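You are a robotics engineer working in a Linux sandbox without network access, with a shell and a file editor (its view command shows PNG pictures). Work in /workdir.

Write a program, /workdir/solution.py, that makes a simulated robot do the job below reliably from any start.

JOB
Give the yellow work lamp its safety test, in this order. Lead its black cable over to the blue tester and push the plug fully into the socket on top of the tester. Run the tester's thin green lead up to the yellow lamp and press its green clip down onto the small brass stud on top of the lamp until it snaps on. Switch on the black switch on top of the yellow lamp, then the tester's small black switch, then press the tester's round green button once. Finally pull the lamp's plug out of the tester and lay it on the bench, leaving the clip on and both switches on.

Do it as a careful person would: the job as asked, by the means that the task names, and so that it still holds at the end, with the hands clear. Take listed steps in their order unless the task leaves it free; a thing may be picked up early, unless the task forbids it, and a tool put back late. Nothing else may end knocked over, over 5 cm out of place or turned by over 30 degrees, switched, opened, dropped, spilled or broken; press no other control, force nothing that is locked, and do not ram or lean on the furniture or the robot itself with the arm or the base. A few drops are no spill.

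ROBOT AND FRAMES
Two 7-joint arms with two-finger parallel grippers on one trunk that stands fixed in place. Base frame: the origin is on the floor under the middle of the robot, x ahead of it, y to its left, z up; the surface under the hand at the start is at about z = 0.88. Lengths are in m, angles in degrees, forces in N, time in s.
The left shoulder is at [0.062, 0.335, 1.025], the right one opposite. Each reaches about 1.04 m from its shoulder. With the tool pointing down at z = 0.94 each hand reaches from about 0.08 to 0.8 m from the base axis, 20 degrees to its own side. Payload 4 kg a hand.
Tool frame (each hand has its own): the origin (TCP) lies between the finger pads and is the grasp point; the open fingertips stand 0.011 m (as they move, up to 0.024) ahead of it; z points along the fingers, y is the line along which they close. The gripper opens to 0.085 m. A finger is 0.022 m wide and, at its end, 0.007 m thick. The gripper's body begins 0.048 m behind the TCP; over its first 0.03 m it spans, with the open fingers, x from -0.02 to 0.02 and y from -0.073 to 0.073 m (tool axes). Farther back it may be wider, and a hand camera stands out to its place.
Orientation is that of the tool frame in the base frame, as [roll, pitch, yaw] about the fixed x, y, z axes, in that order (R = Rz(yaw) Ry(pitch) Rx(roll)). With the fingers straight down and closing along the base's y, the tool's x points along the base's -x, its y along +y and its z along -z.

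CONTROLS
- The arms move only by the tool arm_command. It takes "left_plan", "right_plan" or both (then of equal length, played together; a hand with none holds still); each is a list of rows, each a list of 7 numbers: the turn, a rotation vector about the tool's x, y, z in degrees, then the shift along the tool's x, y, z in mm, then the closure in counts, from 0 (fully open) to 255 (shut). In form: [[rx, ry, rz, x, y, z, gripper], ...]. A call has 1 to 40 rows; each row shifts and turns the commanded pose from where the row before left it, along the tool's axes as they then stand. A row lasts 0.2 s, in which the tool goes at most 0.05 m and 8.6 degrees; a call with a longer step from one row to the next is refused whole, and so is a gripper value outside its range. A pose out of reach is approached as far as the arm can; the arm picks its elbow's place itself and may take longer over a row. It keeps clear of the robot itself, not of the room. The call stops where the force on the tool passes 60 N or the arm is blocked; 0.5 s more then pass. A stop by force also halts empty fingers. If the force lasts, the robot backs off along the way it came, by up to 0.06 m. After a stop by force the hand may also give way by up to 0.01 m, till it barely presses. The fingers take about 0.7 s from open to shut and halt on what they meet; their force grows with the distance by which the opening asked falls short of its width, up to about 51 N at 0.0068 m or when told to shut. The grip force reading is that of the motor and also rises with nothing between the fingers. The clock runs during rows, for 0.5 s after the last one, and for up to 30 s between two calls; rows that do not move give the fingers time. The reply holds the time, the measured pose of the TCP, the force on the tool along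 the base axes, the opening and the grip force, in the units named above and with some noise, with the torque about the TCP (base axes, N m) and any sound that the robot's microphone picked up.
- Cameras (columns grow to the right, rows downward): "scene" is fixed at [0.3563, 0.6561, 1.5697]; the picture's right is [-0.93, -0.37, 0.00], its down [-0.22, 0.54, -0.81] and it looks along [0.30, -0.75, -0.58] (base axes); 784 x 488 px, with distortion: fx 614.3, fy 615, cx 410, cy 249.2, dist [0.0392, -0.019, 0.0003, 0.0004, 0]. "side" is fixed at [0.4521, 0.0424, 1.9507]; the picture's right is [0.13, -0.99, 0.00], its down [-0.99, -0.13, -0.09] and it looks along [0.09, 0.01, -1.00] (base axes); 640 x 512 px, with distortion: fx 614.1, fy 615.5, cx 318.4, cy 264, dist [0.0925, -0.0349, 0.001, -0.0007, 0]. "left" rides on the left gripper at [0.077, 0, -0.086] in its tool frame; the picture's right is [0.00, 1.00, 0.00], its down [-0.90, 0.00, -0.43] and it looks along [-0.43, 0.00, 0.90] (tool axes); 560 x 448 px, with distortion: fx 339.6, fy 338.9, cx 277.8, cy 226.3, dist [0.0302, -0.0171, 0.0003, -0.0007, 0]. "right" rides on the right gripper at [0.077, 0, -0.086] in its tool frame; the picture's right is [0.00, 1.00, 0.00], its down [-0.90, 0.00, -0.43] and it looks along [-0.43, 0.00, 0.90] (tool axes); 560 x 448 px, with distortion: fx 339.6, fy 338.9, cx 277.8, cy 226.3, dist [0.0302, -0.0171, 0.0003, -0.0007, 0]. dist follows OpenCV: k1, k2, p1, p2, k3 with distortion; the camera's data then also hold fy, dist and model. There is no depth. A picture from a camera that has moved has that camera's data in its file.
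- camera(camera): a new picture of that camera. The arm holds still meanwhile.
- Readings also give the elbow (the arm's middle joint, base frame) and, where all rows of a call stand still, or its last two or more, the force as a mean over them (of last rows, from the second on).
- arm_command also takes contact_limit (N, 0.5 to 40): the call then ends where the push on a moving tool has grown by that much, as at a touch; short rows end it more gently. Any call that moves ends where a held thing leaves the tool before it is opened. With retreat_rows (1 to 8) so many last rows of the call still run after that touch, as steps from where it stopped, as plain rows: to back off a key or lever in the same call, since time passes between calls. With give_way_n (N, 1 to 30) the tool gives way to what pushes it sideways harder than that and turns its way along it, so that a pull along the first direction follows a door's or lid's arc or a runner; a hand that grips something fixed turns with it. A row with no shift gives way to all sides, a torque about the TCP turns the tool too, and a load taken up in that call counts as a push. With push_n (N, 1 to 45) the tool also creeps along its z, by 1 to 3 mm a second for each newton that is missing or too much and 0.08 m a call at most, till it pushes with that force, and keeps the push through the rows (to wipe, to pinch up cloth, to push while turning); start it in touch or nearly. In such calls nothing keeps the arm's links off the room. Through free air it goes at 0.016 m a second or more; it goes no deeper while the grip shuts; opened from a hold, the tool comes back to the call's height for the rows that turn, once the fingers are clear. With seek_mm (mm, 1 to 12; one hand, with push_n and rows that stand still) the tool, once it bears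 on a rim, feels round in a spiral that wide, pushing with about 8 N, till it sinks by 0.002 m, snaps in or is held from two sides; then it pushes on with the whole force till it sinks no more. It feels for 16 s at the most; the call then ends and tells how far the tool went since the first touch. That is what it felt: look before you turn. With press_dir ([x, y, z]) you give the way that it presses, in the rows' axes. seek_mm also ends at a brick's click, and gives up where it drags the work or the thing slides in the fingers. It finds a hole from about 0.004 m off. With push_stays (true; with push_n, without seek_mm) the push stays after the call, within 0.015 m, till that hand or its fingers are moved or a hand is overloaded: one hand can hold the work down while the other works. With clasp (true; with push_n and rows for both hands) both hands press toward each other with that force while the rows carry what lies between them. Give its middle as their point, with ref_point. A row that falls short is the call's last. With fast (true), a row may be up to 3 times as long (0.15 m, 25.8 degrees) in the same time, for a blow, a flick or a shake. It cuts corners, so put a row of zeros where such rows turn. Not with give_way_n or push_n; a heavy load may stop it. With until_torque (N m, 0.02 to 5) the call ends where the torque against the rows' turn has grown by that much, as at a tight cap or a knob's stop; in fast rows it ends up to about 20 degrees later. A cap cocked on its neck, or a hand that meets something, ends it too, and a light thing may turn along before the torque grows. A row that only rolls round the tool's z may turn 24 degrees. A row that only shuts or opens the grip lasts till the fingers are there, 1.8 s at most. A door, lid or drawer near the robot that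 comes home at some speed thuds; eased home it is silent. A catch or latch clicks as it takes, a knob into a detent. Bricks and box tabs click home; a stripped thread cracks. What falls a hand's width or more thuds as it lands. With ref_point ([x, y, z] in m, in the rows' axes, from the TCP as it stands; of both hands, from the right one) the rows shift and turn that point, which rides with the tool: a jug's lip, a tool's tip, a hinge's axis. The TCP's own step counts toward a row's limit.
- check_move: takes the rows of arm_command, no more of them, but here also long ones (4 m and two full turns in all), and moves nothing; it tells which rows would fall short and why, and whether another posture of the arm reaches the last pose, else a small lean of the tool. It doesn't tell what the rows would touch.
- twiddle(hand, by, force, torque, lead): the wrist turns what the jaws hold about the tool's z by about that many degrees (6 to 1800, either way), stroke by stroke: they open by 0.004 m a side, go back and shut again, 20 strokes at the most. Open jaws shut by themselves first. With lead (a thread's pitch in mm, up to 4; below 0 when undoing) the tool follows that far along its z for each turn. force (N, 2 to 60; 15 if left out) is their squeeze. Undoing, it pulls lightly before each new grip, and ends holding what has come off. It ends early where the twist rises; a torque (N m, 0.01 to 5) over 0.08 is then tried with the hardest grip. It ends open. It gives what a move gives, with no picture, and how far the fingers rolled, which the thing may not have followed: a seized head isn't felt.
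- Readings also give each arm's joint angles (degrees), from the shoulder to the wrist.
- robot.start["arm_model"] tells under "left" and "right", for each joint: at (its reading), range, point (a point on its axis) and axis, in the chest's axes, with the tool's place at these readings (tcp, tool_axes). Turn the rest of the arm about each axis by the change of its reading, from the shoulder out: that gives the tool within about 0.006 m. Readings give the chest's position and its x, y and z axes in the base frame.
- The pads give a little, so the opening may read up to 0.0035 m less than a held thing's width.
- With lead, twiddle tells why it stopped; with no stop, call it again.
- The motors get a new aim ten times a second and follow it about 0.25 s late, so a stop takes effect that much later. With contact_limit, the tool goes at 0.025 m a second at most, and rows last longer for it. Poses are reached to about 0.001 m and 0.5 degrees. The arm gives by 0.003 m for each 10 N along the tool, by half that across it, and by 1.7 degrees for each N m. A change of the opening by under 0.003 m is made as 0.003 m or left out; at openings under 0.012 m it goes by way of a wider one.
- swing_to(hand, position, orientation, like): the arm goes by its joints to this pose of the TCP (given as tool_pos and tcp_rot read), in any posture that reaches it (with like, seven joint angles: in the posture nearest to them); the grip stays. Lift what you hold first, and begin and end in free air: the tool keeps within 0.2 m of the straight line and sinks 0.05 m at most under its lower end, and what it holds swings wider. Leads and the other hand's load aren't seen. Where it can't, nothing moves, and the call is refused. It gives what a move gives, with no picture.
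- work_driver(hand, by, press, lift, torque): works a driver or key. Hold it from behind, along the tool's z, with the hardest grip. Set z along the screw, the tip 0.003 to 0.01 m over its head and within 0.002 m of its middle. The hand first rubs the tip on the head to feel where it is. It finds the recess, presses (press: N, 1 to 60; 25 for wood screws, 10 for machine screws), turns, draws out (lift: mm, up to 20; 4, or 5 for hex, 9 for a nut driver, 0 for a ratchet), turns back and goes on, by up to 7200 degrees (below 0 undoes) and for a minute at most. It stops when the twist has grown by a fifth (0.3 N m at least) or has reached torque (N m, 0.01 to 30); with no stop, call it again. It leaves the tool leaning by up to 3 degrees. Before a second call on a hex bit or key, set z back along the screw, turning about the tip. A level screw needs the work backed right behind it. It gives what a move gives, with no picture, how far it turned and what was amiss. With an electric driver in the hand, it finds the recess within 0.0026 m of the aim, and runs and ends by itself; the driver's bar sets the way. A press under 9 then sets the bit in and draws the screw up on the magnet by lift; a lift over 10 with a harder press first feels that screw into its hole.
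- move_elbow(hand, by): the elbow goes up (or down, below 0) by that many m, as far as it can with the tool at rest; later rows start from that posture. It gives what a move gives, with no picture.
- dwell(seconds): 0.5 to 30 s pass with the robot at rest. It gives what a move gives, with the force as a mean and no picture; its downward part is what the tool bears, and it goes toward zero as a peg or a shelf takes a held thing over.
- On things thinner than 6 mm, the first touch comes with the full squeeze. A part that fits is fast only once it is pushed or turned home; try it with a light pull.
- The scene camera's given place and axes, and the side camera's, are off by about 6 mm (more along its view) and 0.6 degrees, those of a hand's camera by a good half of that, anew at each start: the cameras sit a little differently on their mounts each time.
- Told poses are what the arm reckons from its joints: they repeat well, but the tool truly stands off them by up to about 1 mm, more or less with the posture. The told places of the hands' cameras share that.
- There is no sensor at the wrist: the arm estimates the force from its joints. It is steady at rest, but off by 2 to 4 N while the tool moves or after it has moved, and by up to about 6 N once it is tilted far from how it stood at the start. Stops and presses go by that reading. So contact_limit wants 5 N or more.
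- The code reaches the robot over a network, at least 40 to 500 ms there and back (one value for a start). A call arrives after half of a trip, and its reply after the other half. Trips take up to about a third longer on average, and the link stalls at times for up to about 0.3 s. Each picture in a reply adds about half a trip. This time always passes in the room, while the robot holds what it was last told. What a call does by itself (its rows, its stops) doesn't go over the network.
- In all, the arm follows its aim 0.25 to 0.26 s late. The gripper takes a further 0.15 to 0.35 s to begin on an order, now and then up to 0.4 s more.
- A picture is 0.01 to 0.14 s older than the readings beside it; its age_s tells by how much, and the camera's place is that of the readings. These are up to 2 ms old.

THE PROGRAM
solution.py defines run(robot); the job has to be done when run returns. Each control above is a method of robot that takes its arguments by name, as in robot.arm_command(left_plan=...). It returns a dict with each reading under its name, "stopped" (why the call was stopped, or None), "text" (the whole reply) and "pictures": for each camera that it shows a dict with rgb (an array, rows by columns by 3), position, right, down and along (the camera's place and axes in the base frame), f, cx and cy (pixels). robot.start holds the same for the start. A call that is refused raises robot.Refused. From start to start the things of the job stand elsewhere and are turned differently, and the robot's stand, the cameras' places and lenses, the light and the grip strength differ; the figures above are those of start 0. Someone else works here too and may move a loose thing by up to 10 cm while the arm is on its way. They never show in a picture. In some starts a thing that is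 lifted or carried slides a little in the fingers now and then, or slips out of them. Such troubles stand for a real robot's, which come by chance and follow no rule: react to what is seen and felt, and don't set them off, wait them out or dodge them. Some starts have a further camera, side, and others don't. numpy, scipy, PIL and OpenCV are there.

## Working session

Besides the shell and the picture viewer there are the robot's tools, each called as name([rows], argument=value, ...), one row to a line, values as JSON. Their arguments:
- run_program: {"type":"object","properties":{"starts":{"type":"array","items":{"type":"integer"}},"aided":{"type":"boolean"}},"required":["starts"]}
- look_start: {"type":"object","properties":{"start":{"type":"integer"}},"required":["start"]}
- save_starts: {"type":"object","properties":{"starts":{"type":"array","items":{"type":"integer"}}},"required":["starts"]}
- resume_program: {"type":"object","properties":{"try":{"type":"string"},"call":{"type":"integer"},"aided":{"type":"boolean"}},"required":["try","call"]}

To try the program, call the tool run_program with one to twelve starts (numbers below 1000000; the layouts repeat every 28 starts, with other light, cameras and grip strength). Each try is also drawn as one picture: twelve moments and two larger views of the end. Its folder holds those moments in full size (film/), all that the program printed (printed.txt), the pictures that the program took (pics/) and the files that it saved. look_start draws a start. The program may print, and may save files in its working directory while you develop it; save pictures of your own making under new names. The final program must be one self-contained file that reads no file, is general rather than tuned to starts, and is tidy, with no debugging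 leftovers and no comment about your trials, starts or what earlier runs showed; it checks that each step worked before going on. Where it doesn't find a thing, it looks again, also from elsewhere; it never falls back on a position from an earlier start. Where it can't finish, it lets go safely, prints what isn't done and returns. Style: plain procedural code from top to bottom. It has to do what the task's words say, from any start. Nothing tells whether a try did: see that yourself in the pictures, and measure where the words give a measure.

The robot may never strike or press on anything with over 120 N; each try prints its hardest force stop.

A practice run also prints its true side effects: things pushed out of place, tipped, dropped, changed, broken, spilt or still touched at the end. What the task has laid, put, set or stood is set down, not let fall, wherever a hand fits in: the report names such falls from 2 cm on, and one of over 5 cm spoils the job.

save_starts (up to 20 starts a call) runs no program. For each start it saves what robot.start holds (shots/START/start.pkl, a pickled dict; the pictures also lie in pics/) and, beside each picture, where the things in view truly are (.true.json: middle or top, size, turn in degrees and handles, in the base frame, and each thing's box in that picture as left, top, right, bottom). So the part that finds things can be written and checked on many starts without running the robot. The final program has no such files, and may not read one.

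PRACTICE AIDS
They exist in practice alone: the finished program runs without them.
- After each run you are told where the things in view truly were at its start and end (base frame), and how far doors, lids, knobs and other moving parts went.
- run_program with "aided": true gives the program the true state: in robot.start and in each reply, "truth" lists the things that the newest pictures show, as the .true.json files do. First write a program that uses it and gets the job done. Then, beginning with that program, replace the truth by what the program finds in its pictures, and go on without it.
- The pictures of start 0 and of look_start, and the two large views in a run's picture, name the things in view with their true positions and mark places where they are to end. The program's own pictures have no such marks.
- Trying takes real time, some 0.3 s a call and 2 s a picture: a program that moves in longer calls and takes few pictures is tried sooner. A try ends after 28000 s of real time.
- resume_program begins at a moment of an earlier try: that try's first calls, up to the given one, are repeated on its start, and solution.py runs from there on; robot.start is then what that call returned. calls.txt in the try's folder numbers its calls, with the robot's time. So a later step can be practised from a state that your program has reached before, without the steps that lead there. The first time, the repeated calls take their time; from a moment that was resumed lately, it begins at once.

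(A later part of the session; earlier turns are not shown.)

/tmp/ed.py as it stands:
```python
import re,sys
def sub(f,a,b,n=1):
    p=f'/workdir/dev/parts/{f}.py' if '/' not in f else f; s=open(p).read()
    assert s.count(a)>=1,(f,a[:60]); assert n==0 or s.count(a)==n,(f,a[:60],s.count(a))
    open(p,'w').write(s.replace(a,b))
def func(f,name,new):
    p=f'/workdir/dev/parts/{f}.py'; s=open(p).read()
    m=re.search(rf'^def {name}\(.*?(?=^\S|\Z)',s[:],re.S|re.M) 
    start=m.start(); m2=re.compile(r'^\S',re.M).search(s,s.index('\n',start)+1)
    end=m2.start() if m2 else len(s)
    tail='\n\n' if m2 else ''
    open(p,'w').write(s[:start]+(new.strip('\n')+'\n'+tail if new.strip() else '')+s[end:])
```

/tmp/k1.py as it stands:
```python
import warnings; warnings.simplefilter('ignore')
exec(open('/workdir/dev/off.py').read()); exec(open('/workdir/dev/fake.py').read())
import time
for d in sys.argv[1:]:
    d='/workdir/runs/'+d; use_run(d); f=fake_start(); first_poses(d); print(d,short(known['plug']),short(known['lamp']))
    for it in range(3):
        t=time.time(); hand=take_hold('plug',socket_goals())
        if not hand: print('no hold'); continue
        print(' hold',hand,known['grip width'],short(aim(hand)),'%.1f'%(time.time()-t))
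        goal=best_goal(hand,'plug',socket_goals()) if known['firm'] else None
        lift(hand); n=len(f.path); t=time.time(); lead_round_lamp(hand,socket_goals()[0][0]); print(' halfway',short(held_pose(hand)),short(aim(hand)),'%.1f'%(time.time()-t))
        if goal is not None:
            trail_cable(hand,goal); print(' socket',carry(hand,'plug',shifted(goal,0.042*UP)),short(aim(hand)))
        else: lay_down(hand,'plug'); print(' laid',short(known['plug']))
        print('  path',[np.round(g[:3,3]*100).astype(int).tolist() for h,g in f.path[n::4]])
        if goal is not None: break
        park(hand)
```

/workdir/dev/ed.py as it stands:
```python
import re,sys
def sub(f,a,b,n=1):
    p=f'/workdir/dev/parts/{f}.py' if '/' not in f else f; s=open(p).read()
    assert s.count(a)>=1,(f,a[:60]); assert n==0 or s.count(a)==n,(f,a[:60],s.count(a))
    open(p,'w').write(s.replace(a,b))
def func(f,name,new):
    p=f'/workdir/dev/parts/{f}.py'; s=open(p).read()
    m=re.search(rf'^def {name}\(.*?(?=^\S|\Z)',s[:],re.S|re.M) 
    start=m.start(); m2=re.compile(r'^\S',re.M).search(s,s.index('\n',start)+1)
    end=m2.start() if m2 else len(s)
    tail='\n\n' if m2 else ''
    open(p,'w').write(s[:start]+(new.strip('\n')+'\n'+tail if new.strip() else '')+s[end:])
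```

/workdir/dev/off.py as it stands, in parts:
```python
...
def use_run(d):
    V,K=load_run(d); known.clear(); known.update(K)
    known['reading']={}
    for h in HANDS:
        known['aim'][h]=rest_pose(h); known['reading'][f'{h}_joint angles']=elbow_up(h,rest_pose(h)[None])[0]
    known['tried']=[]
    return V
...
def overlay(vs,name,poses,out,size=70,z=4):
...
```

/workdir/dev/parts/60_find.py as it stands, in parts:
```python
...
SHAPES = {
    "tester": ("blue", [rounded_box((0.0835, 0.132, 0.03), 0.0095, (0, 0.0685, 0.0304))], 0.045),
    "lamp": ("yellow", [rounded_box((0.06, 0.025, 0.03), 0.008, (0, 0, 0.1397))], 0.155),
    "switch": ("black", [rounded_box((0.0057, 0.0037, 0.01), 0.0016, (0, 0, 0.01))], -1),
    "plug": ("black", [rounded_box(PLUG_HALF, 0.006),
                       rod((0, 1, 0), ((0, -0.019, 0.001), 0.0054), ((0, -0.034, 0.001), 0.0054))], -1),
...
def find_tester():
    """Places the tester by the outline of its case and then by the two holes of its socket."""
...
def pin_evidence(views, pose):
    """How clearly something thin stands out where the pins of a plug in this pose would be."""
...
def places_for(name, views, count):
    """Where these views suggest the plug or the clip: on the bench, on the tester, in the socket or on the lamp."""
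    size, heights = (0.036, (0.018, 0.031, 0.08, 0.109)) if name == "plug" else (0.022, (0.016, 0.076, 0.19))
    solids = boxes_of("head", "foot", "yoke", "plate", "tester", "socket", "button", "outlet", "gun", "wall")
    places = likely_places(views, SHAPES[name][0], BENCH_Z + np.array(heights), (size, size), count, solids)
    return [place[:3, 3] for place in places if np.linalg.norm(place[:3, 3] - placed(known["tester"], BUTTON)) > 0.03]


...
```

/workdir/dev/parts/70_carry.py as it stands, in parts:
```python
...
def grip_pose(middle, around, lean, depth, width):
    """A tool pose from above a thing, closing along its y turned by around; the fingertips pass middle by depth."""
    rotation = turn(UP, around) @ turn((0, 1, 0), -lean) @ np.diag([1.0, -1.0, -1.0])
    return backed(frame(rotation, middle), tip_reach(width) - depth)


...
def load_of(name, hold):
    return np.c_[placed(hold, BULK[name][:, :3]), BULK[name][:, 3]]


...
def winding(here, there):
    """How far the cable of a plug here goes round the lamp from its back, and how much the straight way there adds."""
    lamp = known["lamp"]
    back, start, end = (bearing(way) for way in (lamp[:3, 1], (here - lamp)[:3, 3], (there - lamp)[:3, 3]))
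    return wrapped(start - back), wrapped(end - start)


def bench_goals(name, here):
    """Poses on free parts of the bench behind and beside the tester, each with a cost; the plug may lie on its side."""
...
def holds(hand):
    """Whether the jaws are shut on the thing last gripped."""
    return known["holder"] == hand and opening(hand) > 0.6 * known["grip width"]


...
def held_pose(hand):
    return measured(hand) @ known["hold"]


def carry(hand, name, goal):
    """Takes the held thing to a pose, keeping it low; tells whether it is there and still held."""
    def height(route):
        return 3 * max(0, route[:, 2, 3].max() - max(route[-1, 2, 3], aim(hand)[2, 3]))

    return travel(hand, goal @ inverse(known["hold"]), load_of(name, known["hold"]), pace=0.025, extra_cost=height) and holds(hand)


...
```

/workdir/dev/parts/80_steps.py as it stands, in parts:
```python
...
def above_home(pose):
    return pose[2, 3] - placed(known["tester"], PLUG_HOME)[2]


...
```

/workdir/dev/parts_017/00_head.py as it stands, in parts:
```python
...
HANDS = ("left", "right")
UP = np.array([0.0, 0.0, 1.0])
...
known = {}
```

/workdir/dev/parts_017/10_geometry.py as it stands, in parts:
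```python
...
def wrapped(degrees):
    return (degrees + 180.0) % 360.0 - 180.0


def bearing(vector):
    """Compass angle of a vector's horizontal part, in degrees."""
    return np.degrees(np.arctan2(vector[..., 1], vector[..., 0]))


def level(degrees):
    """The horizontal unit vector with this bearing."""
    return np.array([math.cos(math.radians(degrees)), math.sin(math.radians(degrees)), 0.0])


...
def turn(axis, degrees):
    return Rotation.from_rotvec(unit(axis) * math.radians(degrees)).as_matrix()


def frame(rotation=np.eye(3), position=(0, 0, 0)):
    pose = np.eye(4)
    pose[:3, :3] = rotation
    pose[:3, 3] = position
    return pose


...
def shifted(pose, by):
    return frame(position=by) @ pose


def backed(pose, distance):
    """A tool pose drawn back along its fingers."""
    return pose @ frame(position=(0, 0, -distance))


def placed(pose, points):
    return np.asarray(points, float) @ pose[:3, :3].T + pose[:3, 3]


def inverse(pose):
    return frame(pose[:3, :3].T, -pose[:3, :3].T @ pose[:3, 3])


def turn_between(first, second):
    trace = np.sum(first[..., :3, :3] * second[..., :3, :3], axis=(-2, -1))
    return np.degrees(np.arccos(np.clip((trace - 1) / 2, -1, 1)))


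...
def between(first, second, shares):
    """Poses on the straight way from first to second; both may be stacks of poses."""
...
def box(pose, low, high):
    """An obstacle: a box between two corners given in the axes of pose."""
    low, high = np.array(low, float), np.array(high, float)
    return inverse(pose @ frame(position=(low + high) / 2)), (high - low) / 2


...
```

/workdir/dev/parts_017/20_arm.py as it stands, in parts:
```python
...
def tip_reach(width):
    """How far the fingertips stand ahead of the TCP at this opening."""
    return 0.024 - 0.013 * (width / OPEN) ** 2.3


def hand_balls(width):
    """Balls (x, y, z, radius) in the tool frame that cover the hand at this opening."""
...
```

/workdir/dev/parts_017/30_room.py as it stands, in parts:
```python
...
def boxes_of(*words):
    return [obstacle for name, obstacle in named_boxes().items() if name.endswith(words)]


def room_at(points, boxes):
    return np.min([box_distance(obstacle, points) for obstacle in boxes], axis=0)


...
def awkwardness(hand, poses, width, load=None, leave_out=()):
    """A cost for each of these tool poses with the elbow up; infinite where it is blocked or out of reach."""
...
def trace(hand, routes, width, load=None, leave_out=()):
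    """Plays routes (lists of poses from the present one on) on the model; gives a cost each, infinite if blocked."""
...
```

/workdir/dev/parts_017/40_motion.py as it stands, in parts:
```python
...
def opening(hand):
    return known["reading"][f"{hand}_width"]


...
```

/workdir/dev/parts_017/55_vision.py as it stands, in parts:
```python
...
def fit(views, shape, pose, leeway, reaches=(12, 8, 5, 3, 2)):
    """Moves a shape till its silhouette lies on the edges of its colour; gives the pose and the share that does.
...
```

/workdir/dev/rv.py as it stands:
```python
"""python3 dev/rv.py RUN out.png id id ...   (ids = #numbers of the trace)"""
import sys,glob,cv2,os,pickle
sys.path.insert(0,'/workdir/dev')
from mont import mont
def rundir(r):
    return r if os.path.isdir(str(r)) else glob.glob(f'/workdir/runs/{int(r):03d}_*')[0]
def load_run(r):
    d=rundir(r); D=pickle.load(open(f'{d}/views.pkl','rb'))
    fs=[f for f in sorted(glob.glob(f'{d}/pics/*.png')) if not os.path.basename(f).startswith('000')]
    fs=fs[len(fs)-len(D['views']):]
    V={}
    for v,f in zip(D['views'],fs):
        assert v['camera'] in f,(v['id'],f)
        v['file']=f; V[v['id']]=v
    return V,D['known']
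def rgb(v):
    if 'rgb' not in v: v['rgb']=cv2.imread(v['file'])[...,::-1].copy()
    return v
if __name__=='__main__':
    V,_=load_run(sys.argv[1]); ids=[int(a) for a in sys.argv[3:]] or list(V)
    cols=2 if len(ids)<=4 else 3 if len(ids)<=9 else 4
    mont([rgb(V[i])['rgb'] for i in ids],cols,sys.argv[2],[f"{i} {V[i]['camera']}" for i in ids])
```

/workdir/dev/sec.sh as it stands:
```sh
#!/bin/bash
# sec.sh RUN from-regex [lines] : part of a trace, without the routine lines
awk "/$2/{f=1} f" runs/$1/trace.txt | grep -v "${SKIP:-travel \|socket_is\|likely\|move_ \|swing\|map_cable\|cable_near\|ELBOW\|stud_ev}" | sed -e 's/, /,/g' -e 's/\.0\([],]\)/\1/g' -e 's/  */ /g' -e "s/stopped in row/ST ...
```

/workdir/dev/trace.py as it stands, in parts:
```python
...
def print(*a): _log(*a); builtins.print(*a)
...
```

View /workdir/runs/028_start47/film.png

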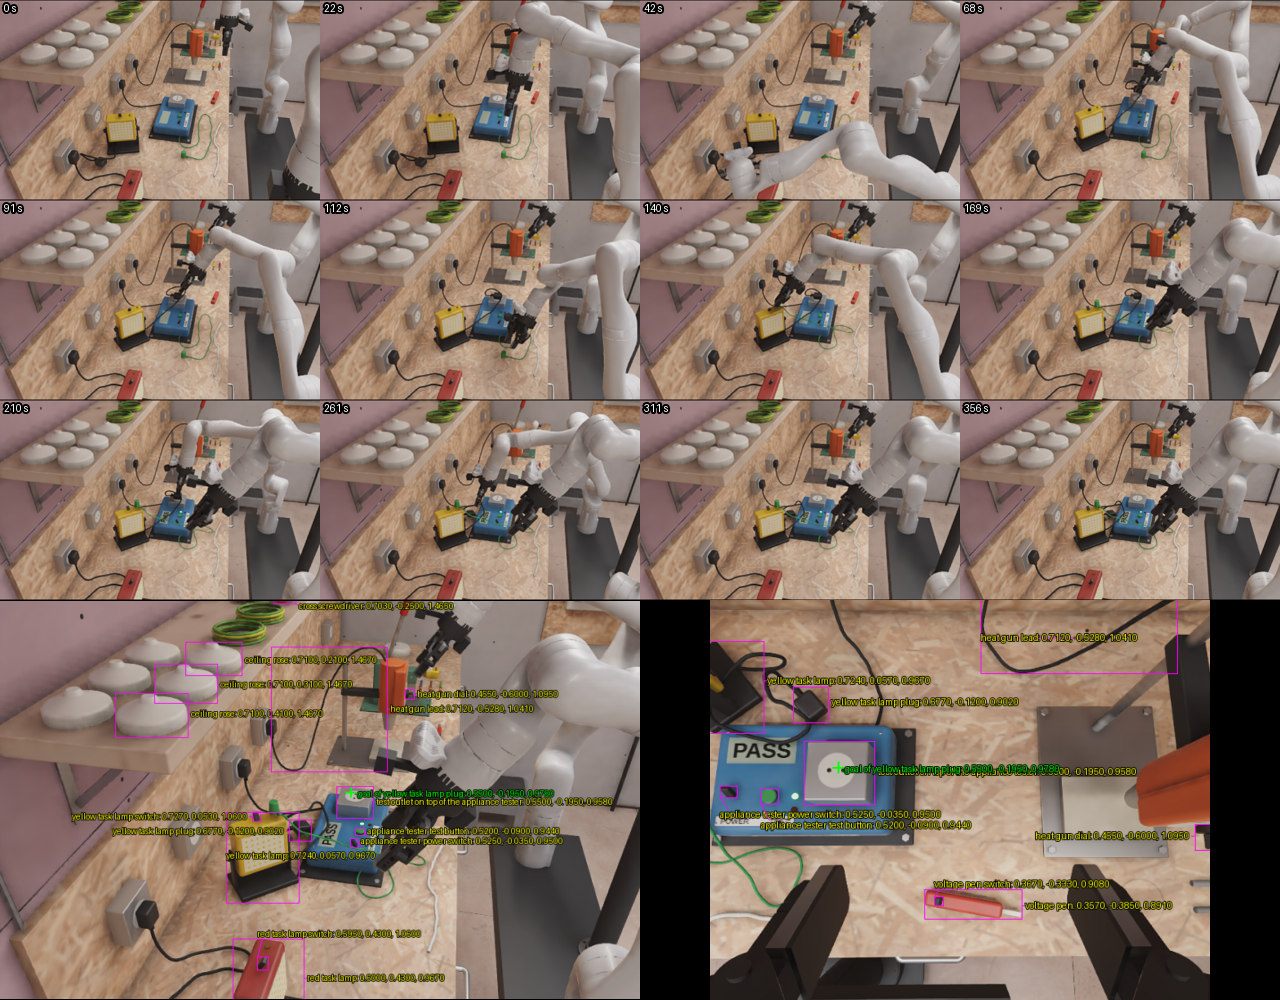

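```bash
cd /workdir; python3 - <<'E'
import sys; sys.path.insert(0,'/workdir/dev')
from ed import sub, func
func('70_carry','lead_round_lamp','''
def lead_round_lamp(hand, goal):
    """Where the lamp is in the way, takes the plug low past it, if possible so that the cable does not wind round it."""
    lamp, here = known["lamp"], held_pose(hand)
    back, start, end = (bearing(way) for way in (lamp[:3, 1], (here - lamp)[:3, 3], (goal - lamp)[:3, 3]))
    wound, short = wrapped(start - back), wrapped(end - start)
    if abs(short) < 110:
        return
    for sweep in sorted((short, short - math.copysign(360, short)), key=lambda way: abs(wound + way) + abs(way)):
        halfway = np.array([frame(pose[:3, :3], lamp[:3, 3] + reach * level(start + sweep / 2) + rise * UP)
                            for pose in between(here, goal, (0, 0.25, 0.5, 0.75, 1))
                            for reach in (0.11, 0.14, 0.17) for rise in (0.09, 0.13)])
        tools = halfway @ inverse(known["hold"])
        costs = awkwardness(hand, tools, opening(hand), load_of("plug", known["hold"]))
        costs += 5 * halfway[:, 2, 3] + turn_between(halfway, here) / 200
        if np.isfinite(costs.min()) and carry(hand, "plug", halfway[np.argmin(costs)]) or not holds(hand):
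            return
''')
func('70_carry','winding','')
sub('70_carry','def bench_goals(name, here):','def bench_goals(name):')
sub('70_carry','''            if name == "plug":
                cost += max(0, abs(sum(winding(here, frame(position=spot)))) - 190) / 5
''','')
sub('70_carry',"bench_goals(name, known[name])]","bench_goals(name)]")
sub('70_carry',"bench_goals(name, held_pose(hand))","bench_goals(name)")
# slimmer clip box, off-centre strokes
sub('30_room','''box(known["clip"], (-0.0115, -0.0115, -0.017), (0.0115, 0.0115, 0.018))''','''box(known["clip"], (-0.01, -0.01, -0.017), (0.01, 0.01, 0.017))''')
sub('80_steps','''                strokes.append(stroke)
                costs.append(100 * height + abs(math.sin(math.radians(2 * around))) / 2 + (end + 15) / 5)
                break
    return inverse(pivot_of(name)) @ np.array(strokes), np.array(costs)''','''                strokes.append(stroke)
                costs.append(100 * height + abs(math.sin(math.radians(2 * around))) / 2 + (end + 15) / 5)
                break
    return inverse(pivot_of(name)) @ np.array(strokes), np.array(costs)''')
func('80_steps','switch_strokes','''
def switch_strokes(name):
    """Ways to grip a lever and turn it over that keep off the case under it, as tool poses, and a cost for each."""
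    corners = [(x, y, tip_reach(0.02), 0.0015) for x in (-0.011, 0.011) for y in (-0.019, 0.019)]
    balls, case = np.vstack([corners, hand_balls(0.022)]), boxes_of(CASES[name])
    strokes, costs = [], []
    for around, lean, end, aside in itertools.product(range(0, 360, 15), range(-90, 91, 6), (-15, -5), (0, -0.005, 0.005)):
        leans = pivot_of(name) @ np.array([frame(turn((1, 0, 0), angle)) for angle in np.linspace(30, end, 4)])
        grip = grip_pose((0, 0, 0), around, lean, 0.007, 0.01) @ frame(position=(aside, 0, 0))
        for height in np.arange(0.012, 0.0211, 0.001):
            stroke = leans @ shifted(grip, height * UP)
            stroke = np.array([backed(stroke[0], 0.035), *stroke, backed(stroke[-1], 0.02)])
            centres = balls[:, :3] @ stroke[:, :3, :3].transpose(0, 2, 1) + stroke[:, None, :3, 3]
            if (room_at(centres, case) > balls[:, 3]).all():
                strokes.append(stroke)
                costs.append(100 * height + abs(math.sin(math.radians(2 * around))) / 2 + (end + 15) / 5 + 200 * abs(aside))
                break
    return inverse(pivot_of(name)) @ np.array(strokes), np.array(costs)
''')
sub('80_steps','def pivot_of(name):','''CASES = {"lamp": "lamp head", "tester": "tester"}


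def pivot_of(name):''')
E
python3 /tmp/k1.py 028_start43 028_start47 028_start48; cat > /tmp/s3.py <<'E'
exec(open('/workdir/dev/off.py').read())
import time
V=use_run('/workdir/runs/028_start43'); t=time.time()
strokes,sc=switch_strokes('lamp'); poses=pivot_of('lamp')@strokes; print(len(sc),time.time()-t, short(known['other lamp']))
for hand in HANDS:
    c=awkwardness(hand,poses.reshape(-1,4,4),0.022,None,('lamp switch','lamp head','other arm')).reshape(len(sc),-1).mean(1)+sc
    print(hand,np.isfinite(c).sum(),c.min(),short(poses[c.argmin(),1]),time.time()-t)
E
python3 /tmp/s3.py
```

```text
/workdir/runs/028_start43 [[795.4, 187.2, 911.3] [0.5, 0.3, -39.4]] [[718.0, 75.0, 880.0] [0.0, 0.0, 167.0]]
 hold left 0.0102 [[769.6, 162.9, 929.3] [165.3, -0.5, 50.6]] 0.7
 halfway [[592.0, 136.0, 970.0] [0.5, 0.3, -39.4]] [[566.2, 111.7, 988.0] [165.3, -0.5, 50.6]] 0.3
 laid [[500.4, 44.8, 902.1] [0.0, 0.0, -135.0]]
  path [[75, 17, 100], [68, 17, 104], [59, 15, 103], [57, 11, 99], [55, 11, 98], [52, 10, 97], [50, 9, 96], [48, 7, 95], [48, 7, 94], [48, 7, 93], [48, 7, 92], [48, 8, 94], [49, 8, 98]]
 hold right 0.0363 [[502.0, 43.2, 914.6] [180.0, -10.0, 135.0]] 1.8
 halfway [[504.1, 41.1, 955.6] [-0.0, -0.0, -135.0]] [[505.7, 39.5, 968.2] [180.0, -10.0, 135.0]] 0.0
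 socket True [[597.6, -245.4, 1043.3] [180.0, -10.0, -0.1]]
  path [[51, 4, 97], [53, 4, 97], [56, 1, 99], [60, -4, 103], [60, -10, 104], [60, -16, 104], [60, -22, 104]]
/workdir/runs/028_start47 [[795.5, 241.5, 911.8] [8.8, -1.0, 73.2]] [[746.0, 103.0, 880.0] [0.0, 0.0, -162.0]]
 hold left 0.0363 [[790.0, 242.9, 926.3] [-178.9, -21.2, -17.2]] 1.0
 halfway [[618.6, 161.0, 970.0] [8.8, -1.0, 73.2]] [[613.1, 162.4, 984.5] [-178.9, -21.2, -17.2]] 0.3
 socket True [[541.6, -193.9, 1044.3] [179.8, -30.0, -0.3]]
  path [[76, 24, 98], [69, 20, 98], [61, 16, 98], [60, 10, 100], [58, 2, 102], [56, -6, 104], [54, -12, 104], [54, -18, 104]]
/workdir/runs/028_start48 [[735.0, 134.9, 900.7] [-0.2, 72.9, -144.9]] [[765.0, 7.0, 880.0] [0.0, 0.0, -55.0]]
 hold right 0.0102 [[707.2, 158.1, 916.9] [152.1, -0.1, 125.3]] 1.3
 halfway [[627.5, 33.2, 970.0] [-0.2, 72.9, -144.9]] [[599.7, 56.4, 986.2] [152.1, -0.1, 125.3]] 0.4
 laid [[449.0, 45.5, 902.4] [-0.0, 0.0, 135.0]]
  path [[68, 15, 97], [63, 10, 98], [60, 6, 99], [60, 5, 99], [58, 5, 99], [50, 5, 98], [49, 6, 96], [48, 6, 94], [48, 6, 93], [48, 6, 92], [48, 6, 92], [50, 5, 94]]
 hold right 0.0363 [[447.4, 44.0, 914.9] [180.0, -10.0, 45.0]] 2.2
 halfway [[445.3, 41.9, 955.9] [-0.0, 0.0, 135.0]] [[443.8, 40.3, 968.5] [180.0, -10.0, 45.0]] 0.0
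 socket True [[546.5, -244.6, 1043.7] [-180.0, -10.0, -0.1]]
  path [[45, 4, 99], [49, -1, 102], [53, -9, 104], [55, -15, 104], [55, -21, 104]]
2520 3.68717098236084 [[645.0, 375.0, 880.0] [0.0, 0.0, 90.0]]
left 28 3.67333253148575 [[705.1, 59.7, 1083.6] [144.5, -30.6, 31.7]] 4.512303829193115
right 16 3.600671068978149 [[705.1, 59.7, 1083.6] [144.5, -30.6, 31.7]] 5.08312201499939
```

```bash
cd /workdir; SKIP="travel \|socket_is\|likely\|move_ \|swing\|map_cable\|cable_near\|ELBOW\|stud_ev" W=200 dev/sec.sh 028_start39 "close_on" 48
```

```text
 56.8 close_on right plug [[18.8,-0,22.4] [180,-40,180]] 0.040
 56.8 #26 pic right plug [0.918,-0.083,0.902] y-173.0 t2 lamp [0.882,0.081,0.967] y83.0 t0 clip [0.57,0.07,0.897] y-90.0 t0
 56.8 fit (v26) [[918.3,-82,910.7] [1.5,-1.9,-173]] (14,8,5..5) -> ([[918,-81.9,911.3] [1.4,-1.7,-172.8]],0.862)
 60.5 #27 arm_c R 13 {'contact_limit': 12} [900.1,-84.8,933.3] [177.9,-38.1,8.3] F [1.1,-0.1,-0.1] w 0.0624 
 62.5 #28 arm_c R 1 [899.9,-83.6,933.1] [178.3,-38.3,8.1] F [0.7,-0.8,1] w 0.04 
 62.5 close_on -> True
 62.5 take_hold -> right cpu 0.7
 62.5 insert_plug right
 62.5 best_goal right plug (([[649.3,-243.8,988.9] [-0,0,90]],0),([[649.3,-243.8,988.9] [0,-0,-90]],4)) -> [[649.3,-243.8,988.9] [0,-0,-90]]
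 64.5 #29 arm_c R 6 [881.4,-85.6,980.2] [178.3,-38.2,8.1] F [0.5,-0.2,1] w 0.04 
 64.5 lead_round_lamp right [[649.3,-243.8,988.9] [0,-0,-90]]
 64.5 lead_round_lamp -> True
 64.5 trail_cable right [[649.3,-243.8,988.9] [0,-0,-90]]
 69.3 #30 arm_c R 18 [650.1,-172.4,1045.4] [-179.9,-40.3,89.8] F [1.5,2.4,0.5] w 0.04 
 69.3 trail_cable -> None cpu 0.5
 71.9 #31 arm_c R 7 [648.9,-261.8,1052.4] [-179.8,-40.2,89.7] F [1.3,2.5,0.4] w 0.04 
 77.4 #32 arm_c L 19 [548.4,-216.5,1122.8] [179.9,-49.9,-14.9] F [-0.4,-0.1,0.1] w 0.0853 
 79.2 #34 pic left plug [0.65,-0.24,1.023] y-91.0 t7 lamp [0.882,0.081,0.967] y83.0 t0
 79.2 #35 pic right plug [0.65,-0.24,1.023] y-91.0 t7 lamp [0.882,0.081,0.967] y83.0 t0
 79.2 check_hold right plug (v35,v34)
 79.2 fit (v35,v34) [[649.3,-261.5,1052.3] [-179.8,-40.2,89.7]] (10,6,3..4) -> ([[649.6,-260.2,1054.3] [-179.9,-41.4,89.6]],0.687)
 79.2 fit (v35,v34) [[649.3,-261.5,1052.3] [-179.8,-40.2,89.7]] -> ([[649.7,-259.9,1055.2] [-179.9,-40,89.6]],0.700)
 79.2 check_hold -> None
 81.2 #36 arm_c R 3 [649.3,-262.8,1032.4] [-179.9,-38.6,90] F [1.6,1.9,1.3] w 0.04 
 82.3 #37 arm_c R 2 [648.7,-263.6,1033.8] [-179.9,-38.7,90] F [1.6,1.8,0.8] w 0.04 
 82.3 push_plug_home right
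 84.4 #38 arm_c R 15 {'contact_limit': 8} [649.2,-263.8,1028.7] [-179.8,-38.6,90] F [0.6,1.4,2.8] w 0.04 ['STOP 7 (right hand): the force on the tool changed']
 89.3 #39 arm_c R 7 {'push_n': 15,'seek_mm': 6} [648.9,-267.8,1021.2] [178.8,-39.3,91.4] F [1.1,-0.1,1] w 0.04 ['the right tool went since the first touch: [0,-0.004,-0.','STOP 7 (right hand): it sank
 91.4 #40 arm_c R 7 {'push_n': 25} [648.6,-268,1021.1] [178.2,-39.5,91.9] F [-4.4,-2.2,24.1] w 0.04 
 91.4 push_plug_home -> False
 93.2 #41 arm_c R 5 [650,-267.5,1034.4] [178.7,-39.2,91.4] F [1.8,1.5,1] w 0.04 
 94.5 #42 arm_c R 3 [650.1,-267.3,1034.9] [178.7,-39.3,91.4] F [1.8,1.3,0.7] w 0.04 
 96.3 #43 arm_c R 4 [648.3,-263.8,1051.1] [-180,-38.9,90.1] F [2.2,1.6,1.1] w 0.04 
 98.3 #44 arm_c L 4 [548.7,-216.8,1123] [179.8,-49.8,-14.9] F [0.2,0.3,0] w 0.0853 
 98.3 #45 pic left plug [0.649,-0.243,1.02] y-91.0 t5 lamp [0.882,0.081,0.967] y83.0 t0
 98.3 #46 pic right plug [0.649,-0.243,1.02] y-91.0 t5 lamp [0.882,0.081,0.967] y83.0 t0
 98.3 check_hold right plug (v46,v45)
 98.3 fit (v46,v45) [[648.3,-263.8,1051] [180,-38.9,90.1]] (10,6,3..4) -> ([[648.2,-263.4,1051.3] [-179.9,-37.5,90.1]],0.709)
 98.3 fit (v46,v45) [[648.3,-263.8,1051] [180,-38.9,90.1]] -> ([[648.2,-263.1,1052] [-179.9,-36.2,90]],0.729)
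 98.3 check_hold -> None
 100.4 #47 arm_c R 3 [648.8,-264.7,1032.5] [-179.7,-40,89.8] F [3,1.5,1.2] w 0.04 
 100.4 push_plug_home right
 102.5 #48 arm_c R 14 {'contact_limit': 8} [648.7,-264.3,1028.2] [-180,-40.3,90] F [2.2,1.7,3.5] w 0.04 ['STOP 7 (right hand): the force on the tool changed']
 107.5 #49 arm_c R 7 {'push_n': 15,'seek_mm': 6} [649.1,-268.7,1021.6] [178.9,-40.3,91.1] F [0.5,2.1,2.3] w 0.04 ['the right tool went since the first touch: [0.0003,-0.0043,','STOP 7 (right hand): it
 109.6 #50 arm_c R 7 {'push_n': 25} [648.8,-268.9,1021.5] [178.3,-40.5,91.7] F [-4.8,-0.3,25] w 0.04 
 109.6 push_plug_home -> False
 111.3 #51 arm_c R 5 [650,-268.4,1035.6] [178.8,-40.4,91] F [2.6,1.6,-0.1] w 0.04 
 112.6 #52 arm_c R 3 [649.9,-268.4,1035.4] [178.8,-40.3,91] F [2.6,1.7,-0.1] w 0.04 
```

```bash
cd /workdir; cat > dev/pushes.py <<'E'
import re,sys,glob
for d in sys.argv[1:]:
    try: L=open(d+'/trace.txt').read().split('\n')
    except Exception: continue
    for i,l in enumerate(L):
        if re.search(r'push_plug_home (left|right)',l):
            z=lambda s:float(re.search(r'\[[-\d.]+, [-\d.]+, ([-\d.]+)\]',s)[1])
            j=i-1
            while 'arm_c' not in L[j]: j-=1
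            z0=z(L[j])-24; w=re.search(r' w ([\d.]+)',L[j])[1]; out=[]; k=i+1
            while 'push_plug_home ->' not in L[k]:
                m=re.search(r"\{([^}]*)\}",L[k])
                if m and 'arm_c' in L[k]: out.append(('s' if 'seek' in m[1] else 'c' if 'contact' in m[1] else re.search(r'\d+',m[1])[0])+':%.1f'%(z(L[k])-z0)+('*' if 'snap' in L[k] else ''))
                k+=1
            print(d[5:],w,' '.join(out),L[k].split()[-1])
E
python3 dev/pushes.py runs/01[678]_* runs/028*
```

```text
016_start1 0.0404 c:11.9 25:4.3 45:2.5 2:2.5 True
016_start15 0.0399 c:10.8 25:3.5 45:1.0 2:1.0 True
016_start19 0.0365 c:12.9 25:4.5 45:-1.0* 2:-1.0 True
016_start2 0.0359 c:17.4 s:9.2 25:9.0 45:-0.5 2:-0.5* True
016_start3 0.036 c:11.3 25:4.1 45:-0.7* 2:-0.6 True
016_start5 0.036 c:11.9 25:7.2 45:-1.6* 2:-1.4 True
016_start6 0.0405 c:18.1 s:7.6 25:3.7 45:-3.3* 2:-3.2 True
016_start7 0.0364 c:15.3 25:15.1 45:14.6 2:15.6 True
016_start8 0.0405 c:12.6 25:4.6 45:0.2* 2:0.2 True
016_start9 0.036 c:11.0 25:4.0 45:-2.2* 2:-2.1 True
017_start10 0.036 c:11.7 25:4.6 45:1.7 2:0.4 True
017_start11 0.0399 c:11.3 25:5.8 45:4.5 2:3.1 True
017_start12 0.0358 c:9.8 25:2.5 45:-2.8* 2:-2.6 True
017_start14 0.036 c:13.4 25:5.1 45:-0.2* 2:0.5 True
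017_start16 0.0359 c:10.8 25:3.0 45:-0.1 2:-0.1 True
017_start19 0.036 c:12.6 25:4.8 45:-0.5* 2:-0.5 True
017_start22 0.036 c:10.4 25:2.4 45:-1.6* 2:-1.5 True
017_start24 0.0406 c:9.7 25:2.6 45:-2.4* 2:-1.9 True
017_start25 0.036 c:11.0 25:3.1 45:-1.6* 2:-1.2 True
017_start4 0.04 c:18.8 s:5.7 25:5.5 45:3.7 2:-0.4* True
017_start7 0.036 c:12.7 25:6.1 45:4.7 2:4.7 True
018_start19 0.036 c:13.3 25:5.7 45:0.2* 2:0.5 True
018_start20 0.0405 c:11.3 25:2.8 45:-2.6* 2:-2.6 True
018_start4 0.0403 c:19.0 s:5.9 25:3.4 45:-0.4* 2:-0.2 True
028_start32 0.04 c:17.1 s:4.1 25:3.7 45:-1.1 2:-3.7 True
028_start35 0.0361 c:11.0 25:4.3 45:3.3 2:3.3 True
028_start38 0.0365 c:11.2 25:-0.6* 2:-0.5 True
028_start39 0.04 c:18.9 s:11.4 25:11.3 False
028_start39 0.04 c:19.7 s:13.1 25:13.0 False
028_start39 0.04 c:13.2 25:13.1 False
028_start39 0.04 c:20.0 s:13.3 25:13.3 False
028_start43 0.0365 c:4.0 25:-2.0* 2:-2.0 True
028_start44 0.0359 c:10.6 25:3.2 45:-1.6* 2:-1.6 True
028_start47 0.036 c:12.4 25:5.3 45:-0.6* 2:-0.6 True
```

```bash
cd /workdir; cat > /tmp/c1.py <<'E'
exec(open('/workdir/dev/off.py').read())
V=use_run('/workdir/runs/028_start39')
vs=[rgb(V[i]) for i in (35,34)]
grip=frame(Rotation.from_euler('xyz',[180,-40,180],degrees=True).as_matrix(),(0.0188,0,0.0224)); hold=inverse(grip); tool=vs[0]['tool']
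colour,parts,floor=SHAPES['plug']; shape=(colour,[placed(hold,p) for p in parts],floor)
out=[]
for lee,re_ in (((0.001, 0.0003, 0.001, 0.3, 1.5, 0.3), (10, 6, 3, 2)),((0.004, 0.0005, 0.004, 0.5, 4, 0.5), (30, 20, 12, 6, 3, 2)),((0.004, 0.0005, 0.004, 0.5, 10, 0.5), (20, 12, 8,8,6,4, 3, 2))):
    p,s=fit(vs,shape,tool,lee,re_); P=p@hold; print(short(P),round(s,2),np.round(placed(P,(0,0,-0.009)),4),pin_evidence(vs,P)); out.append(P)
for a in (-10,-5,5,10):
    p,s=fit(vs,shape,tool@frame(position=(0,0,0.02))@frame(turn((0,1,0),a))@frame(position=(0,0,-0.02)),(0.003, 0.0005, 0.003, 0.5, 4, 0.5),(12,8,5,3,2)); P=p@hold; print(a,short(P),round(s,2),np.round(placed(P,(0,0,-0.009)),4),pin_evidence(vs,P))
overlay(vs,'plug',[out[0],out[2]],'/tmp/a.png',size=110,z=3)
E
python3 /tmp/c1.py
```

```text
[[649.7, -241.0, 1032.4] [-0.1, 1.4, -90.4]] 0.69 [ 0.6497 -0.2407  1.0234] 0.0
[[649.8, -241.1, 1032.9] [-0.1, 0.2, -90.4]] 0.7 [ 0.6498 -0.2411  1.0239] 0.0
[[649.8, -241.1, 1032.9] [-0.1, 0.1, -90.4]] 0.7 [ 0.6498 -0.2411  1.0239] 0.0
-10 [[649.8, -241.1, 1032.6] [-0.1, -1.0, -90.4]] 0.7 [ 0.6498 -0.2413  1.0236] 0.0
-5 [[649.8, -241.1, 1032.7] [-0.1, -0.7, -90.4]] 0.7 [ 0.6498 -0.2412  1.0237] 0.0
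5 [[649.8, -241.0, 1032.8] [-0.1, 1.2, -90.4]] 0.71 [ 0.6498 -0.2408  1.0238] 0.0
10 [[649.8, -240.7, 1032.6] [-0.2, 3.6, -90.6]] 0.67 [ 0.6498 -0.2402  1.0236] 0.0
```

View /tmp/a.png

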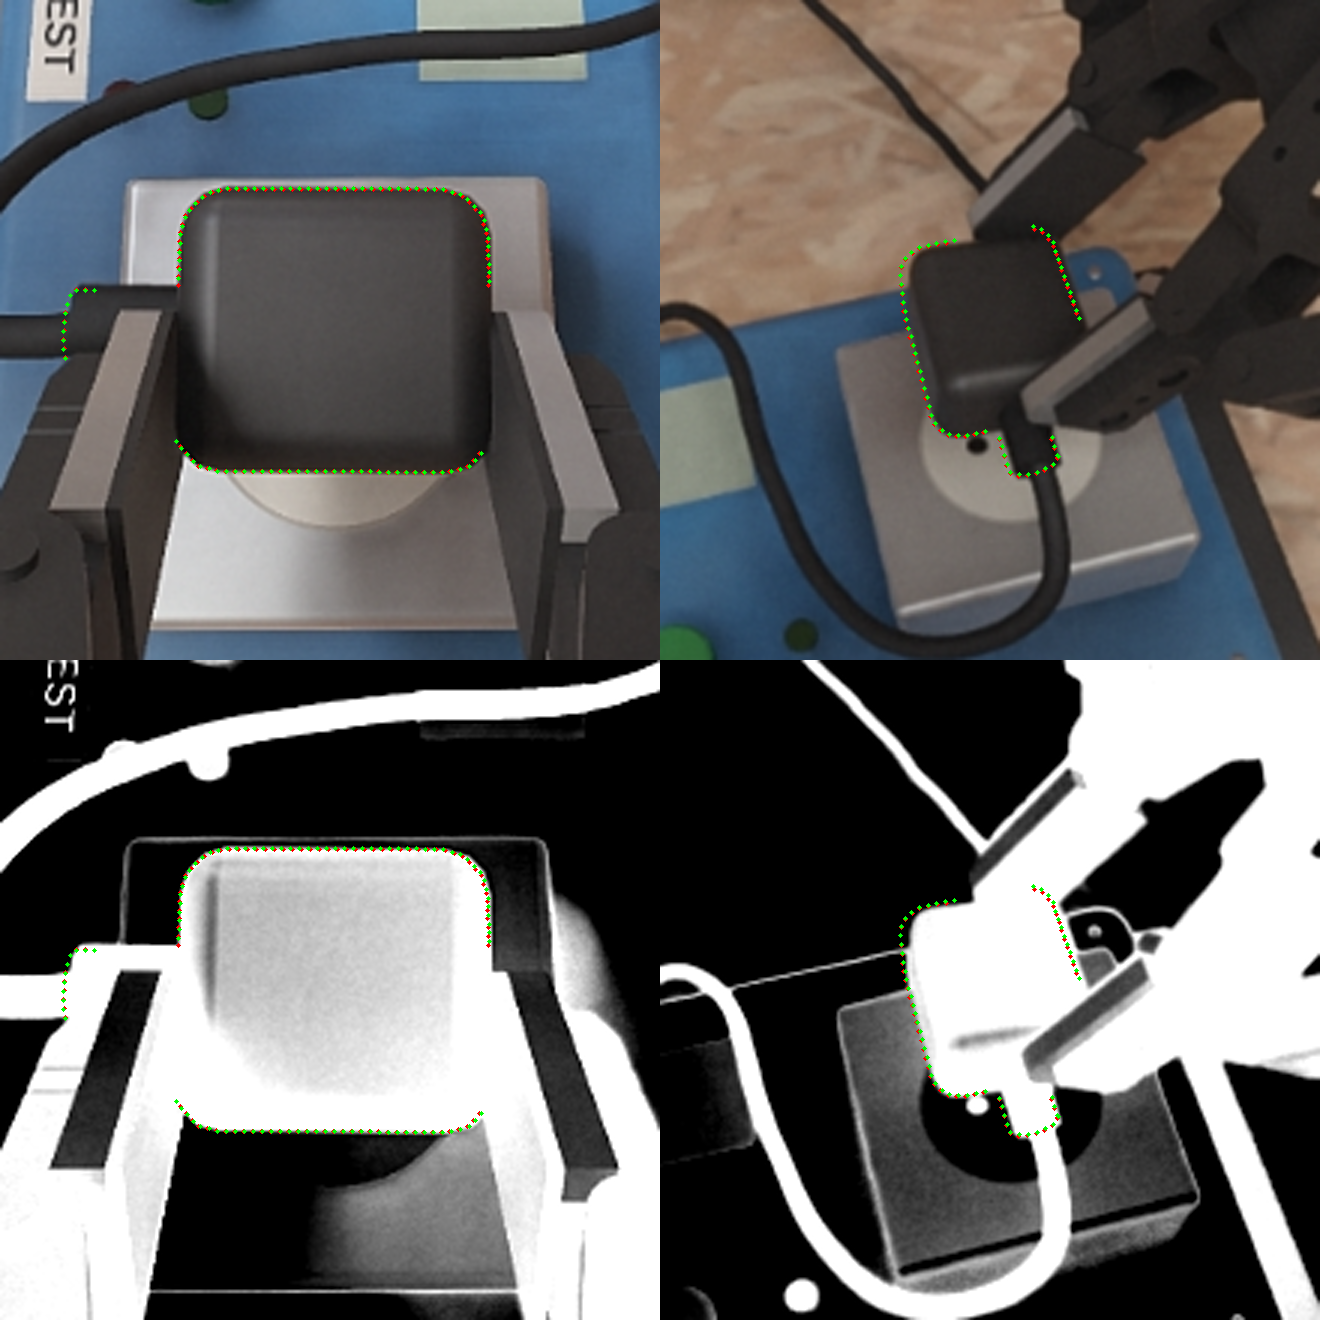

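```bash
cd /workdir; python3 - <<'E'
import sys; sys.path.insert(0,'/workdir/dev')
from ed import sub, func
sub('60_find',"for tilt in range(10, 61, 10)])","for tilt in range(10, 81, 10)])")
sub('80_steps',"if above_home(held_pose(hand)) > 0.0115 and not heard","if above_home(held_pose(hand)) > 0.0135 and not heard")
sub('70_carry',"itertools.product((-0.1, 0.0, 0.15, 0.2), (0.11, 0.17, 0.23, 0.29), stances)","itertools.product((-0.16, -0.05, 0.04, 0.15, 0.2), (0.11, 0.17, 0.23, 0.29), stances)")
sub('99_run','''        if "lamp" in known and find_tester():
''','''        if "lamp" in known and find_tester():
            for place in places_for("clip", known["survey"], 1):
                known["clip"] = frame(position=place)
''')
E
SKIP="socket_is\|likely\|move_ \|swing\|map_cable\|cable_near\|ELBOW\|stud_ev\|right plug\|plan_carry" W=190 dev/sec.sh 028_start35 "find_loose clip" 42; echo; SKIP="socket_is\|likely\|move_ \|swing\|map_cable\|cable_near\|ELBOW\|stud_ev\|plan_carry" W=190 dev/sec.sh 028_start44 "snap_clip" 34
```

```text
 129.5 find_loose clip
 134.6 #63 arm_c L 8 [424.1,121.1,988.7] [179.9,-19.8,0.2] F [1.7,-0.1,1.2] w 0.0851 
 134.6 travel left [[424.7,121,988.8] [180,-20,0]] None -> True
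 134.6 #64 pic left plug [0.55,-0.195,0.979] y-90.0 t0 lamp [0.55,0.272,0.967] y169.0 t0 clip [0.47,0.12,0.897] y-90.0 t0
 138.6 #65 arm_c L 10 [401.1,55.6,939] [179.9,-59.8,45.2] F [0,-1.6,2.7] w 0.0851 
 138.6 travel left [[402.4,55.4,939.2] [180,-60,45]] None -> True
 138.6 #66 pic left plug [0.55,-0.195,0.979] y-90.0 t0 lamp [0.55,0.272,0.967] y169.0 t0 clip [0.47,0.12,0.897] y-90.0 t0
 138.6 pose_in (v64,v66) clip [0.472,0.125,0.896] -> ([[469.2,121.6,896.7] [0.4,0.2,-90.3]],0.907)
 142.3 #67 arm_c L 7 [443.9,31.8,972.1] [180,-49.9,75.2] F [-2.5,-1.5,3.2] w 0.0851 
 142.3 travel left [[444.9,30.9,972.6] [180,-50,75]] None -> True
 142.3 #68 pic left plug [0.55,-0.195,0.979] y-90.0 t0 lamp [0.55,0.272,0.967] y169.0 t0 clip [0.47,0.12,0.897] y-90.0 t0
 142.3 find_loose -> True cpu 4.0
 142.3 take_hold clip (([[509.6,280.6,1071] [0,0,90]],2.853),([[509.6,280.6,1071] [0,0,110]],3.263),([[509.6,280.6,1071] [0,0,130]],1.752)..18)
 150.6 #69 arm_c L 18 [452.7,140.6,969.4] [-179.8,-20,-50.2] F [0.4,-0.6,0] w 0.0441 
 150.6 travel left [[453.3,139.9,968.8] [-179.5,-20.1,-50.4]] -> True cpu 0.6
 150.6 close_on left clip [[-4.1,-3.4,20.6] [180,-20,40]] 0.022
 150.6 #70 pic left plug [0.55,-0.195,0.979] y-90.0 t0 lamp [0.55,0.272,0.967] y169.0 t0 clip [0.47,0.12,0.897] y-90.0 t0
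 150.6 fit (v70) [[469.2,121.6,896.7] [0.4,0.2,-90.3]] (14,8,5..5) -> ([[469.4,121.5,896.3] [-0,0.6,-89.8]],0.693)
 154.4 #71 arm_c L 13 {'contact_limit': 12} [464.2,125.9,916.6] [-179.7,-19.5,-49.7] F [1.4,1.4,0.3] w 0.0441 
 156.5 #72 arm_c L 1 [464.3,125.9,916.9] [-179.7,-19.5,-49.7] F [1.7,1.6,0.5] w 0.022 
 156.5 close_on -> True
 156.5 take_hold -> left cpu 2.7
 158.2 #73 arm_c L 6 [458.2,134.1,969.6] [-179.7,-19.5,-49.7] F [2.3,0.2,-0.4] w 0.0 ['STOP 6 (left hand): the held thing left the tool; ']
 158.2 put_away left clip
 158.2 lay_down left clip
 159.9 #74 arm_c L 1 [458.5,134.3,969.6] [-179.7,-19.5,-49.7] F [1.8,0.3,-0.6] w 0.0445 
 161.9 #75 arm_c L 6 [448.3,145.8,1027.4] [-179.7,-19.5,-49.7] F [1.1,-0.1,-1.6] w 0.0445 
 161.9 lay_down -> None
 161.9 survey
 165.2 #76 arm_c L 10 [419.9,360.4,1270.4] [-179.8,-35.1,-0.3] F [2.3,-0.7,0.8] w 0.0847 
 165.2 travel left [[420,360,1270] [180,-35,0]] -> True
 165.2 #77 pic scene plug [0.55,-0.195,0.979] y-90.0 t0 lamp [0.55,0.272,0.967] y169.0 t0
 165.2 #78 pic side plug [0.55,-0.195,0.979] y-90.0 t0 lamp [0.55,0.272,0.967] y169.0 t0
 169.4 #79 arm_c LR 12 [450.4,230.2,1190.3] [-179.9,-15,80] F [-0.9,0.4,1.5] w 0.0847 
 169.4 #80 pic left plug [0.55,-0.195,0.979] y-90.0 t0 lamp [0.55,0.272,0.967] y169.0 t0 clip [0.493,0.091,0.891] y-172.0 t94
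 173.4 #82 arm_c LR 12 [450.1,199.8,1210.5] [179.9,-9.9,0] F [-0.4,-0.7,-0.8] w 0.0847 
 173.4 #83 pic left plug [0.55,-0.195,0.979] y-90.0 t0 lamp [0.55,0.272,0.967] y169.0 t0 clip [0.493,0.091,0.891] y-172.0 t94
 176.3 #85 arm_c LR 6 [500.5,190.4,1250.4] [-180,-34.9,-29.8] F [1.6,-0.3,-1.1] w 0.0847 
 176.3 #86 pic left plug [0.55,-0.195,0.979] y-90.0 t0 lamp [0.55,0.272,0.967] y169.0 t0 clip [0.493,0.091,0.891] y-172.0 t94
 179.1 #88 arm_c LR 5 [449.5,250.4,1270.4] [-180,-52.1,-9.9] F [3.2,-2.3,1.4] w 0.0847 
 179.1 #89 pic left plug [0.55,-0.195,0.979] y-90.0 t0 lamp [0.55,0.272,0.967] y169.0 t0
 181.6 #91 arm_c LR 4 [419.2,359.7,1270.2] [179.9,-35,0] F [2.4,-1.7,1.2] w 0.0847 

 136.0 snap_clip left
 136.0 check_lamp left arr(2,4)
 138.1 #59 arm_c L 10 [670.1,131,1037.6] [177.4,-38.1,-52.5] F [-4.9,1.1,0.3] w 0.0 ['STOP 4 (left hand): the held thing left the tool; ']
 138.1 travel left [[797.5,113.1,1142.1] [180,-40,-30]] arr(2,4) -> False
 138.1 check_lamp -> None
 138.1 snap_clip -> False
 138.1 put_away left clip
 138.1 lay_down left clip
 139.8 #60 arm_c L 1 [669.9,131.1,1037.8] [177.5,-38.2,-52.6] F [-3.8,1.5,0.4] w 0.0445 
 142.0 #61 arm_c L 6 [654.9,154.6,1088.5] [177.6,-38.2,-52.6] F [-3.5,-1.1,-3] w 0.0445 
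 142.0 lay_down -> None
 142.0 survey
 146.2 #62 arm_c L 13 [419.8,360.1,1270] [-179.8,-34.8,0] F [-2.5,-0.1,-0.8] w 0.0846 
 146.2 travel left [[420,360,1270] [180,-35,0]] -> True cpu 0.6
 146.2 #63 pic scene plug [0.65,-0.195,0.979] y90.0 t0 lamp [0.867,0.073,0.967] y110.0 t0
 146.2 #64 pic side plug [0.65,-0.195,0.979] y90.0 t0 lamp [0.867,0.073,0.967] y110.0 t0
 150.6 #65 arm_c LR 12 [449.7,229.4,1189.8] [-179.9,-15,80] F [-2.2,0.2,0.6] w 0.0846 
 150.6 #66 pic left plug [0.65,-0.195,0.979] y90.0 t0 lamp [0.867,0.073,0.967] y110.0 t0 clip [0.667,0.108,0.897] y-87.0 t0
 150.6 #67 pic right plug [0.65,-0.195,0.979] y90.0 t0 lamp [0.867,0.073,0.967] y110.0 t0 clip [0.667,0.108,0.897] y-87.0 t0
 154.8 #68 arm_c LR 12 [449.6,200.4,1210.7] [-179.7,-10.1,-0.2] F [-2.5,1.4,-0.2] w 0.0846 
 154.8 #69 pic left plug [0.65,-0.195,0.979] y90.0 t0 lamp [0.867,0.073,0.967] y110.0 t0 clip [0.667,0.108,0.897] y-87.0 t0
 154.8 #70 pic right plug [0.65,-0.195,0.979] y90.0 t0 lamp [0.867,0.073,0.967] y110.0 t0 clip [0.667,0.108,0.897] y-87.0 t0
 157.9 #71 arm_c LR 6 [499.9,190,1250.5] [-180,-34.9,-30] F [-2.6,0.1,0.1] w 0.0846 
 157.9 #72 pic left plug [0.65,-0.195,0.979] y90.0 t0 lamp [0.867,0.073,0.967] y110.0 t0 clip [0.667,0.108,0.897] y-87.0 t0
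 157.9 #73 pic right plug [0.65,-0.195,0.979] y90.0 t0 lamp [0.867,0.073,0.967] y110.0 t0 clip [0.667,0.108,0.897] y-87.0 t0
 160.9 #74 arm_c LR 5 [449.8,250.3,1270.8] [-180,-52,-9.9] F [-2.3,0.5,-2.8] w 0.0846 
 160.9 #75 pic left plug [0.65,-0.195,0.979] y90.0 t0 lamp [0.867,0.073,0.967] y110.0 t0
 160.9 #76 pic right plug [0.65,-0.195,0.979] y90.0 t0 lamp [0.867,0.073,0.967] y110.0 t0
 163.6 #77 arm_c LR 4 [419.6,360.6,1269.8] [-179.9,-35.2,0] F [-2.5,-0.5,-0.8] w 0.0846 
 163.6 find_lamp (v63,v64,v66..10)
 163.6 fit (v66,v67,v69..8) [[860,75,880] [0,0,110]] (25,16,12..7) -> ([[866.7,72.6,879.9] [0,-0,109.1]],0.691)
 163.6 find_lamp -> True
 163.6 survey -> None cpu 1.3
 163.6 put_away -> None cpu 1.3
```

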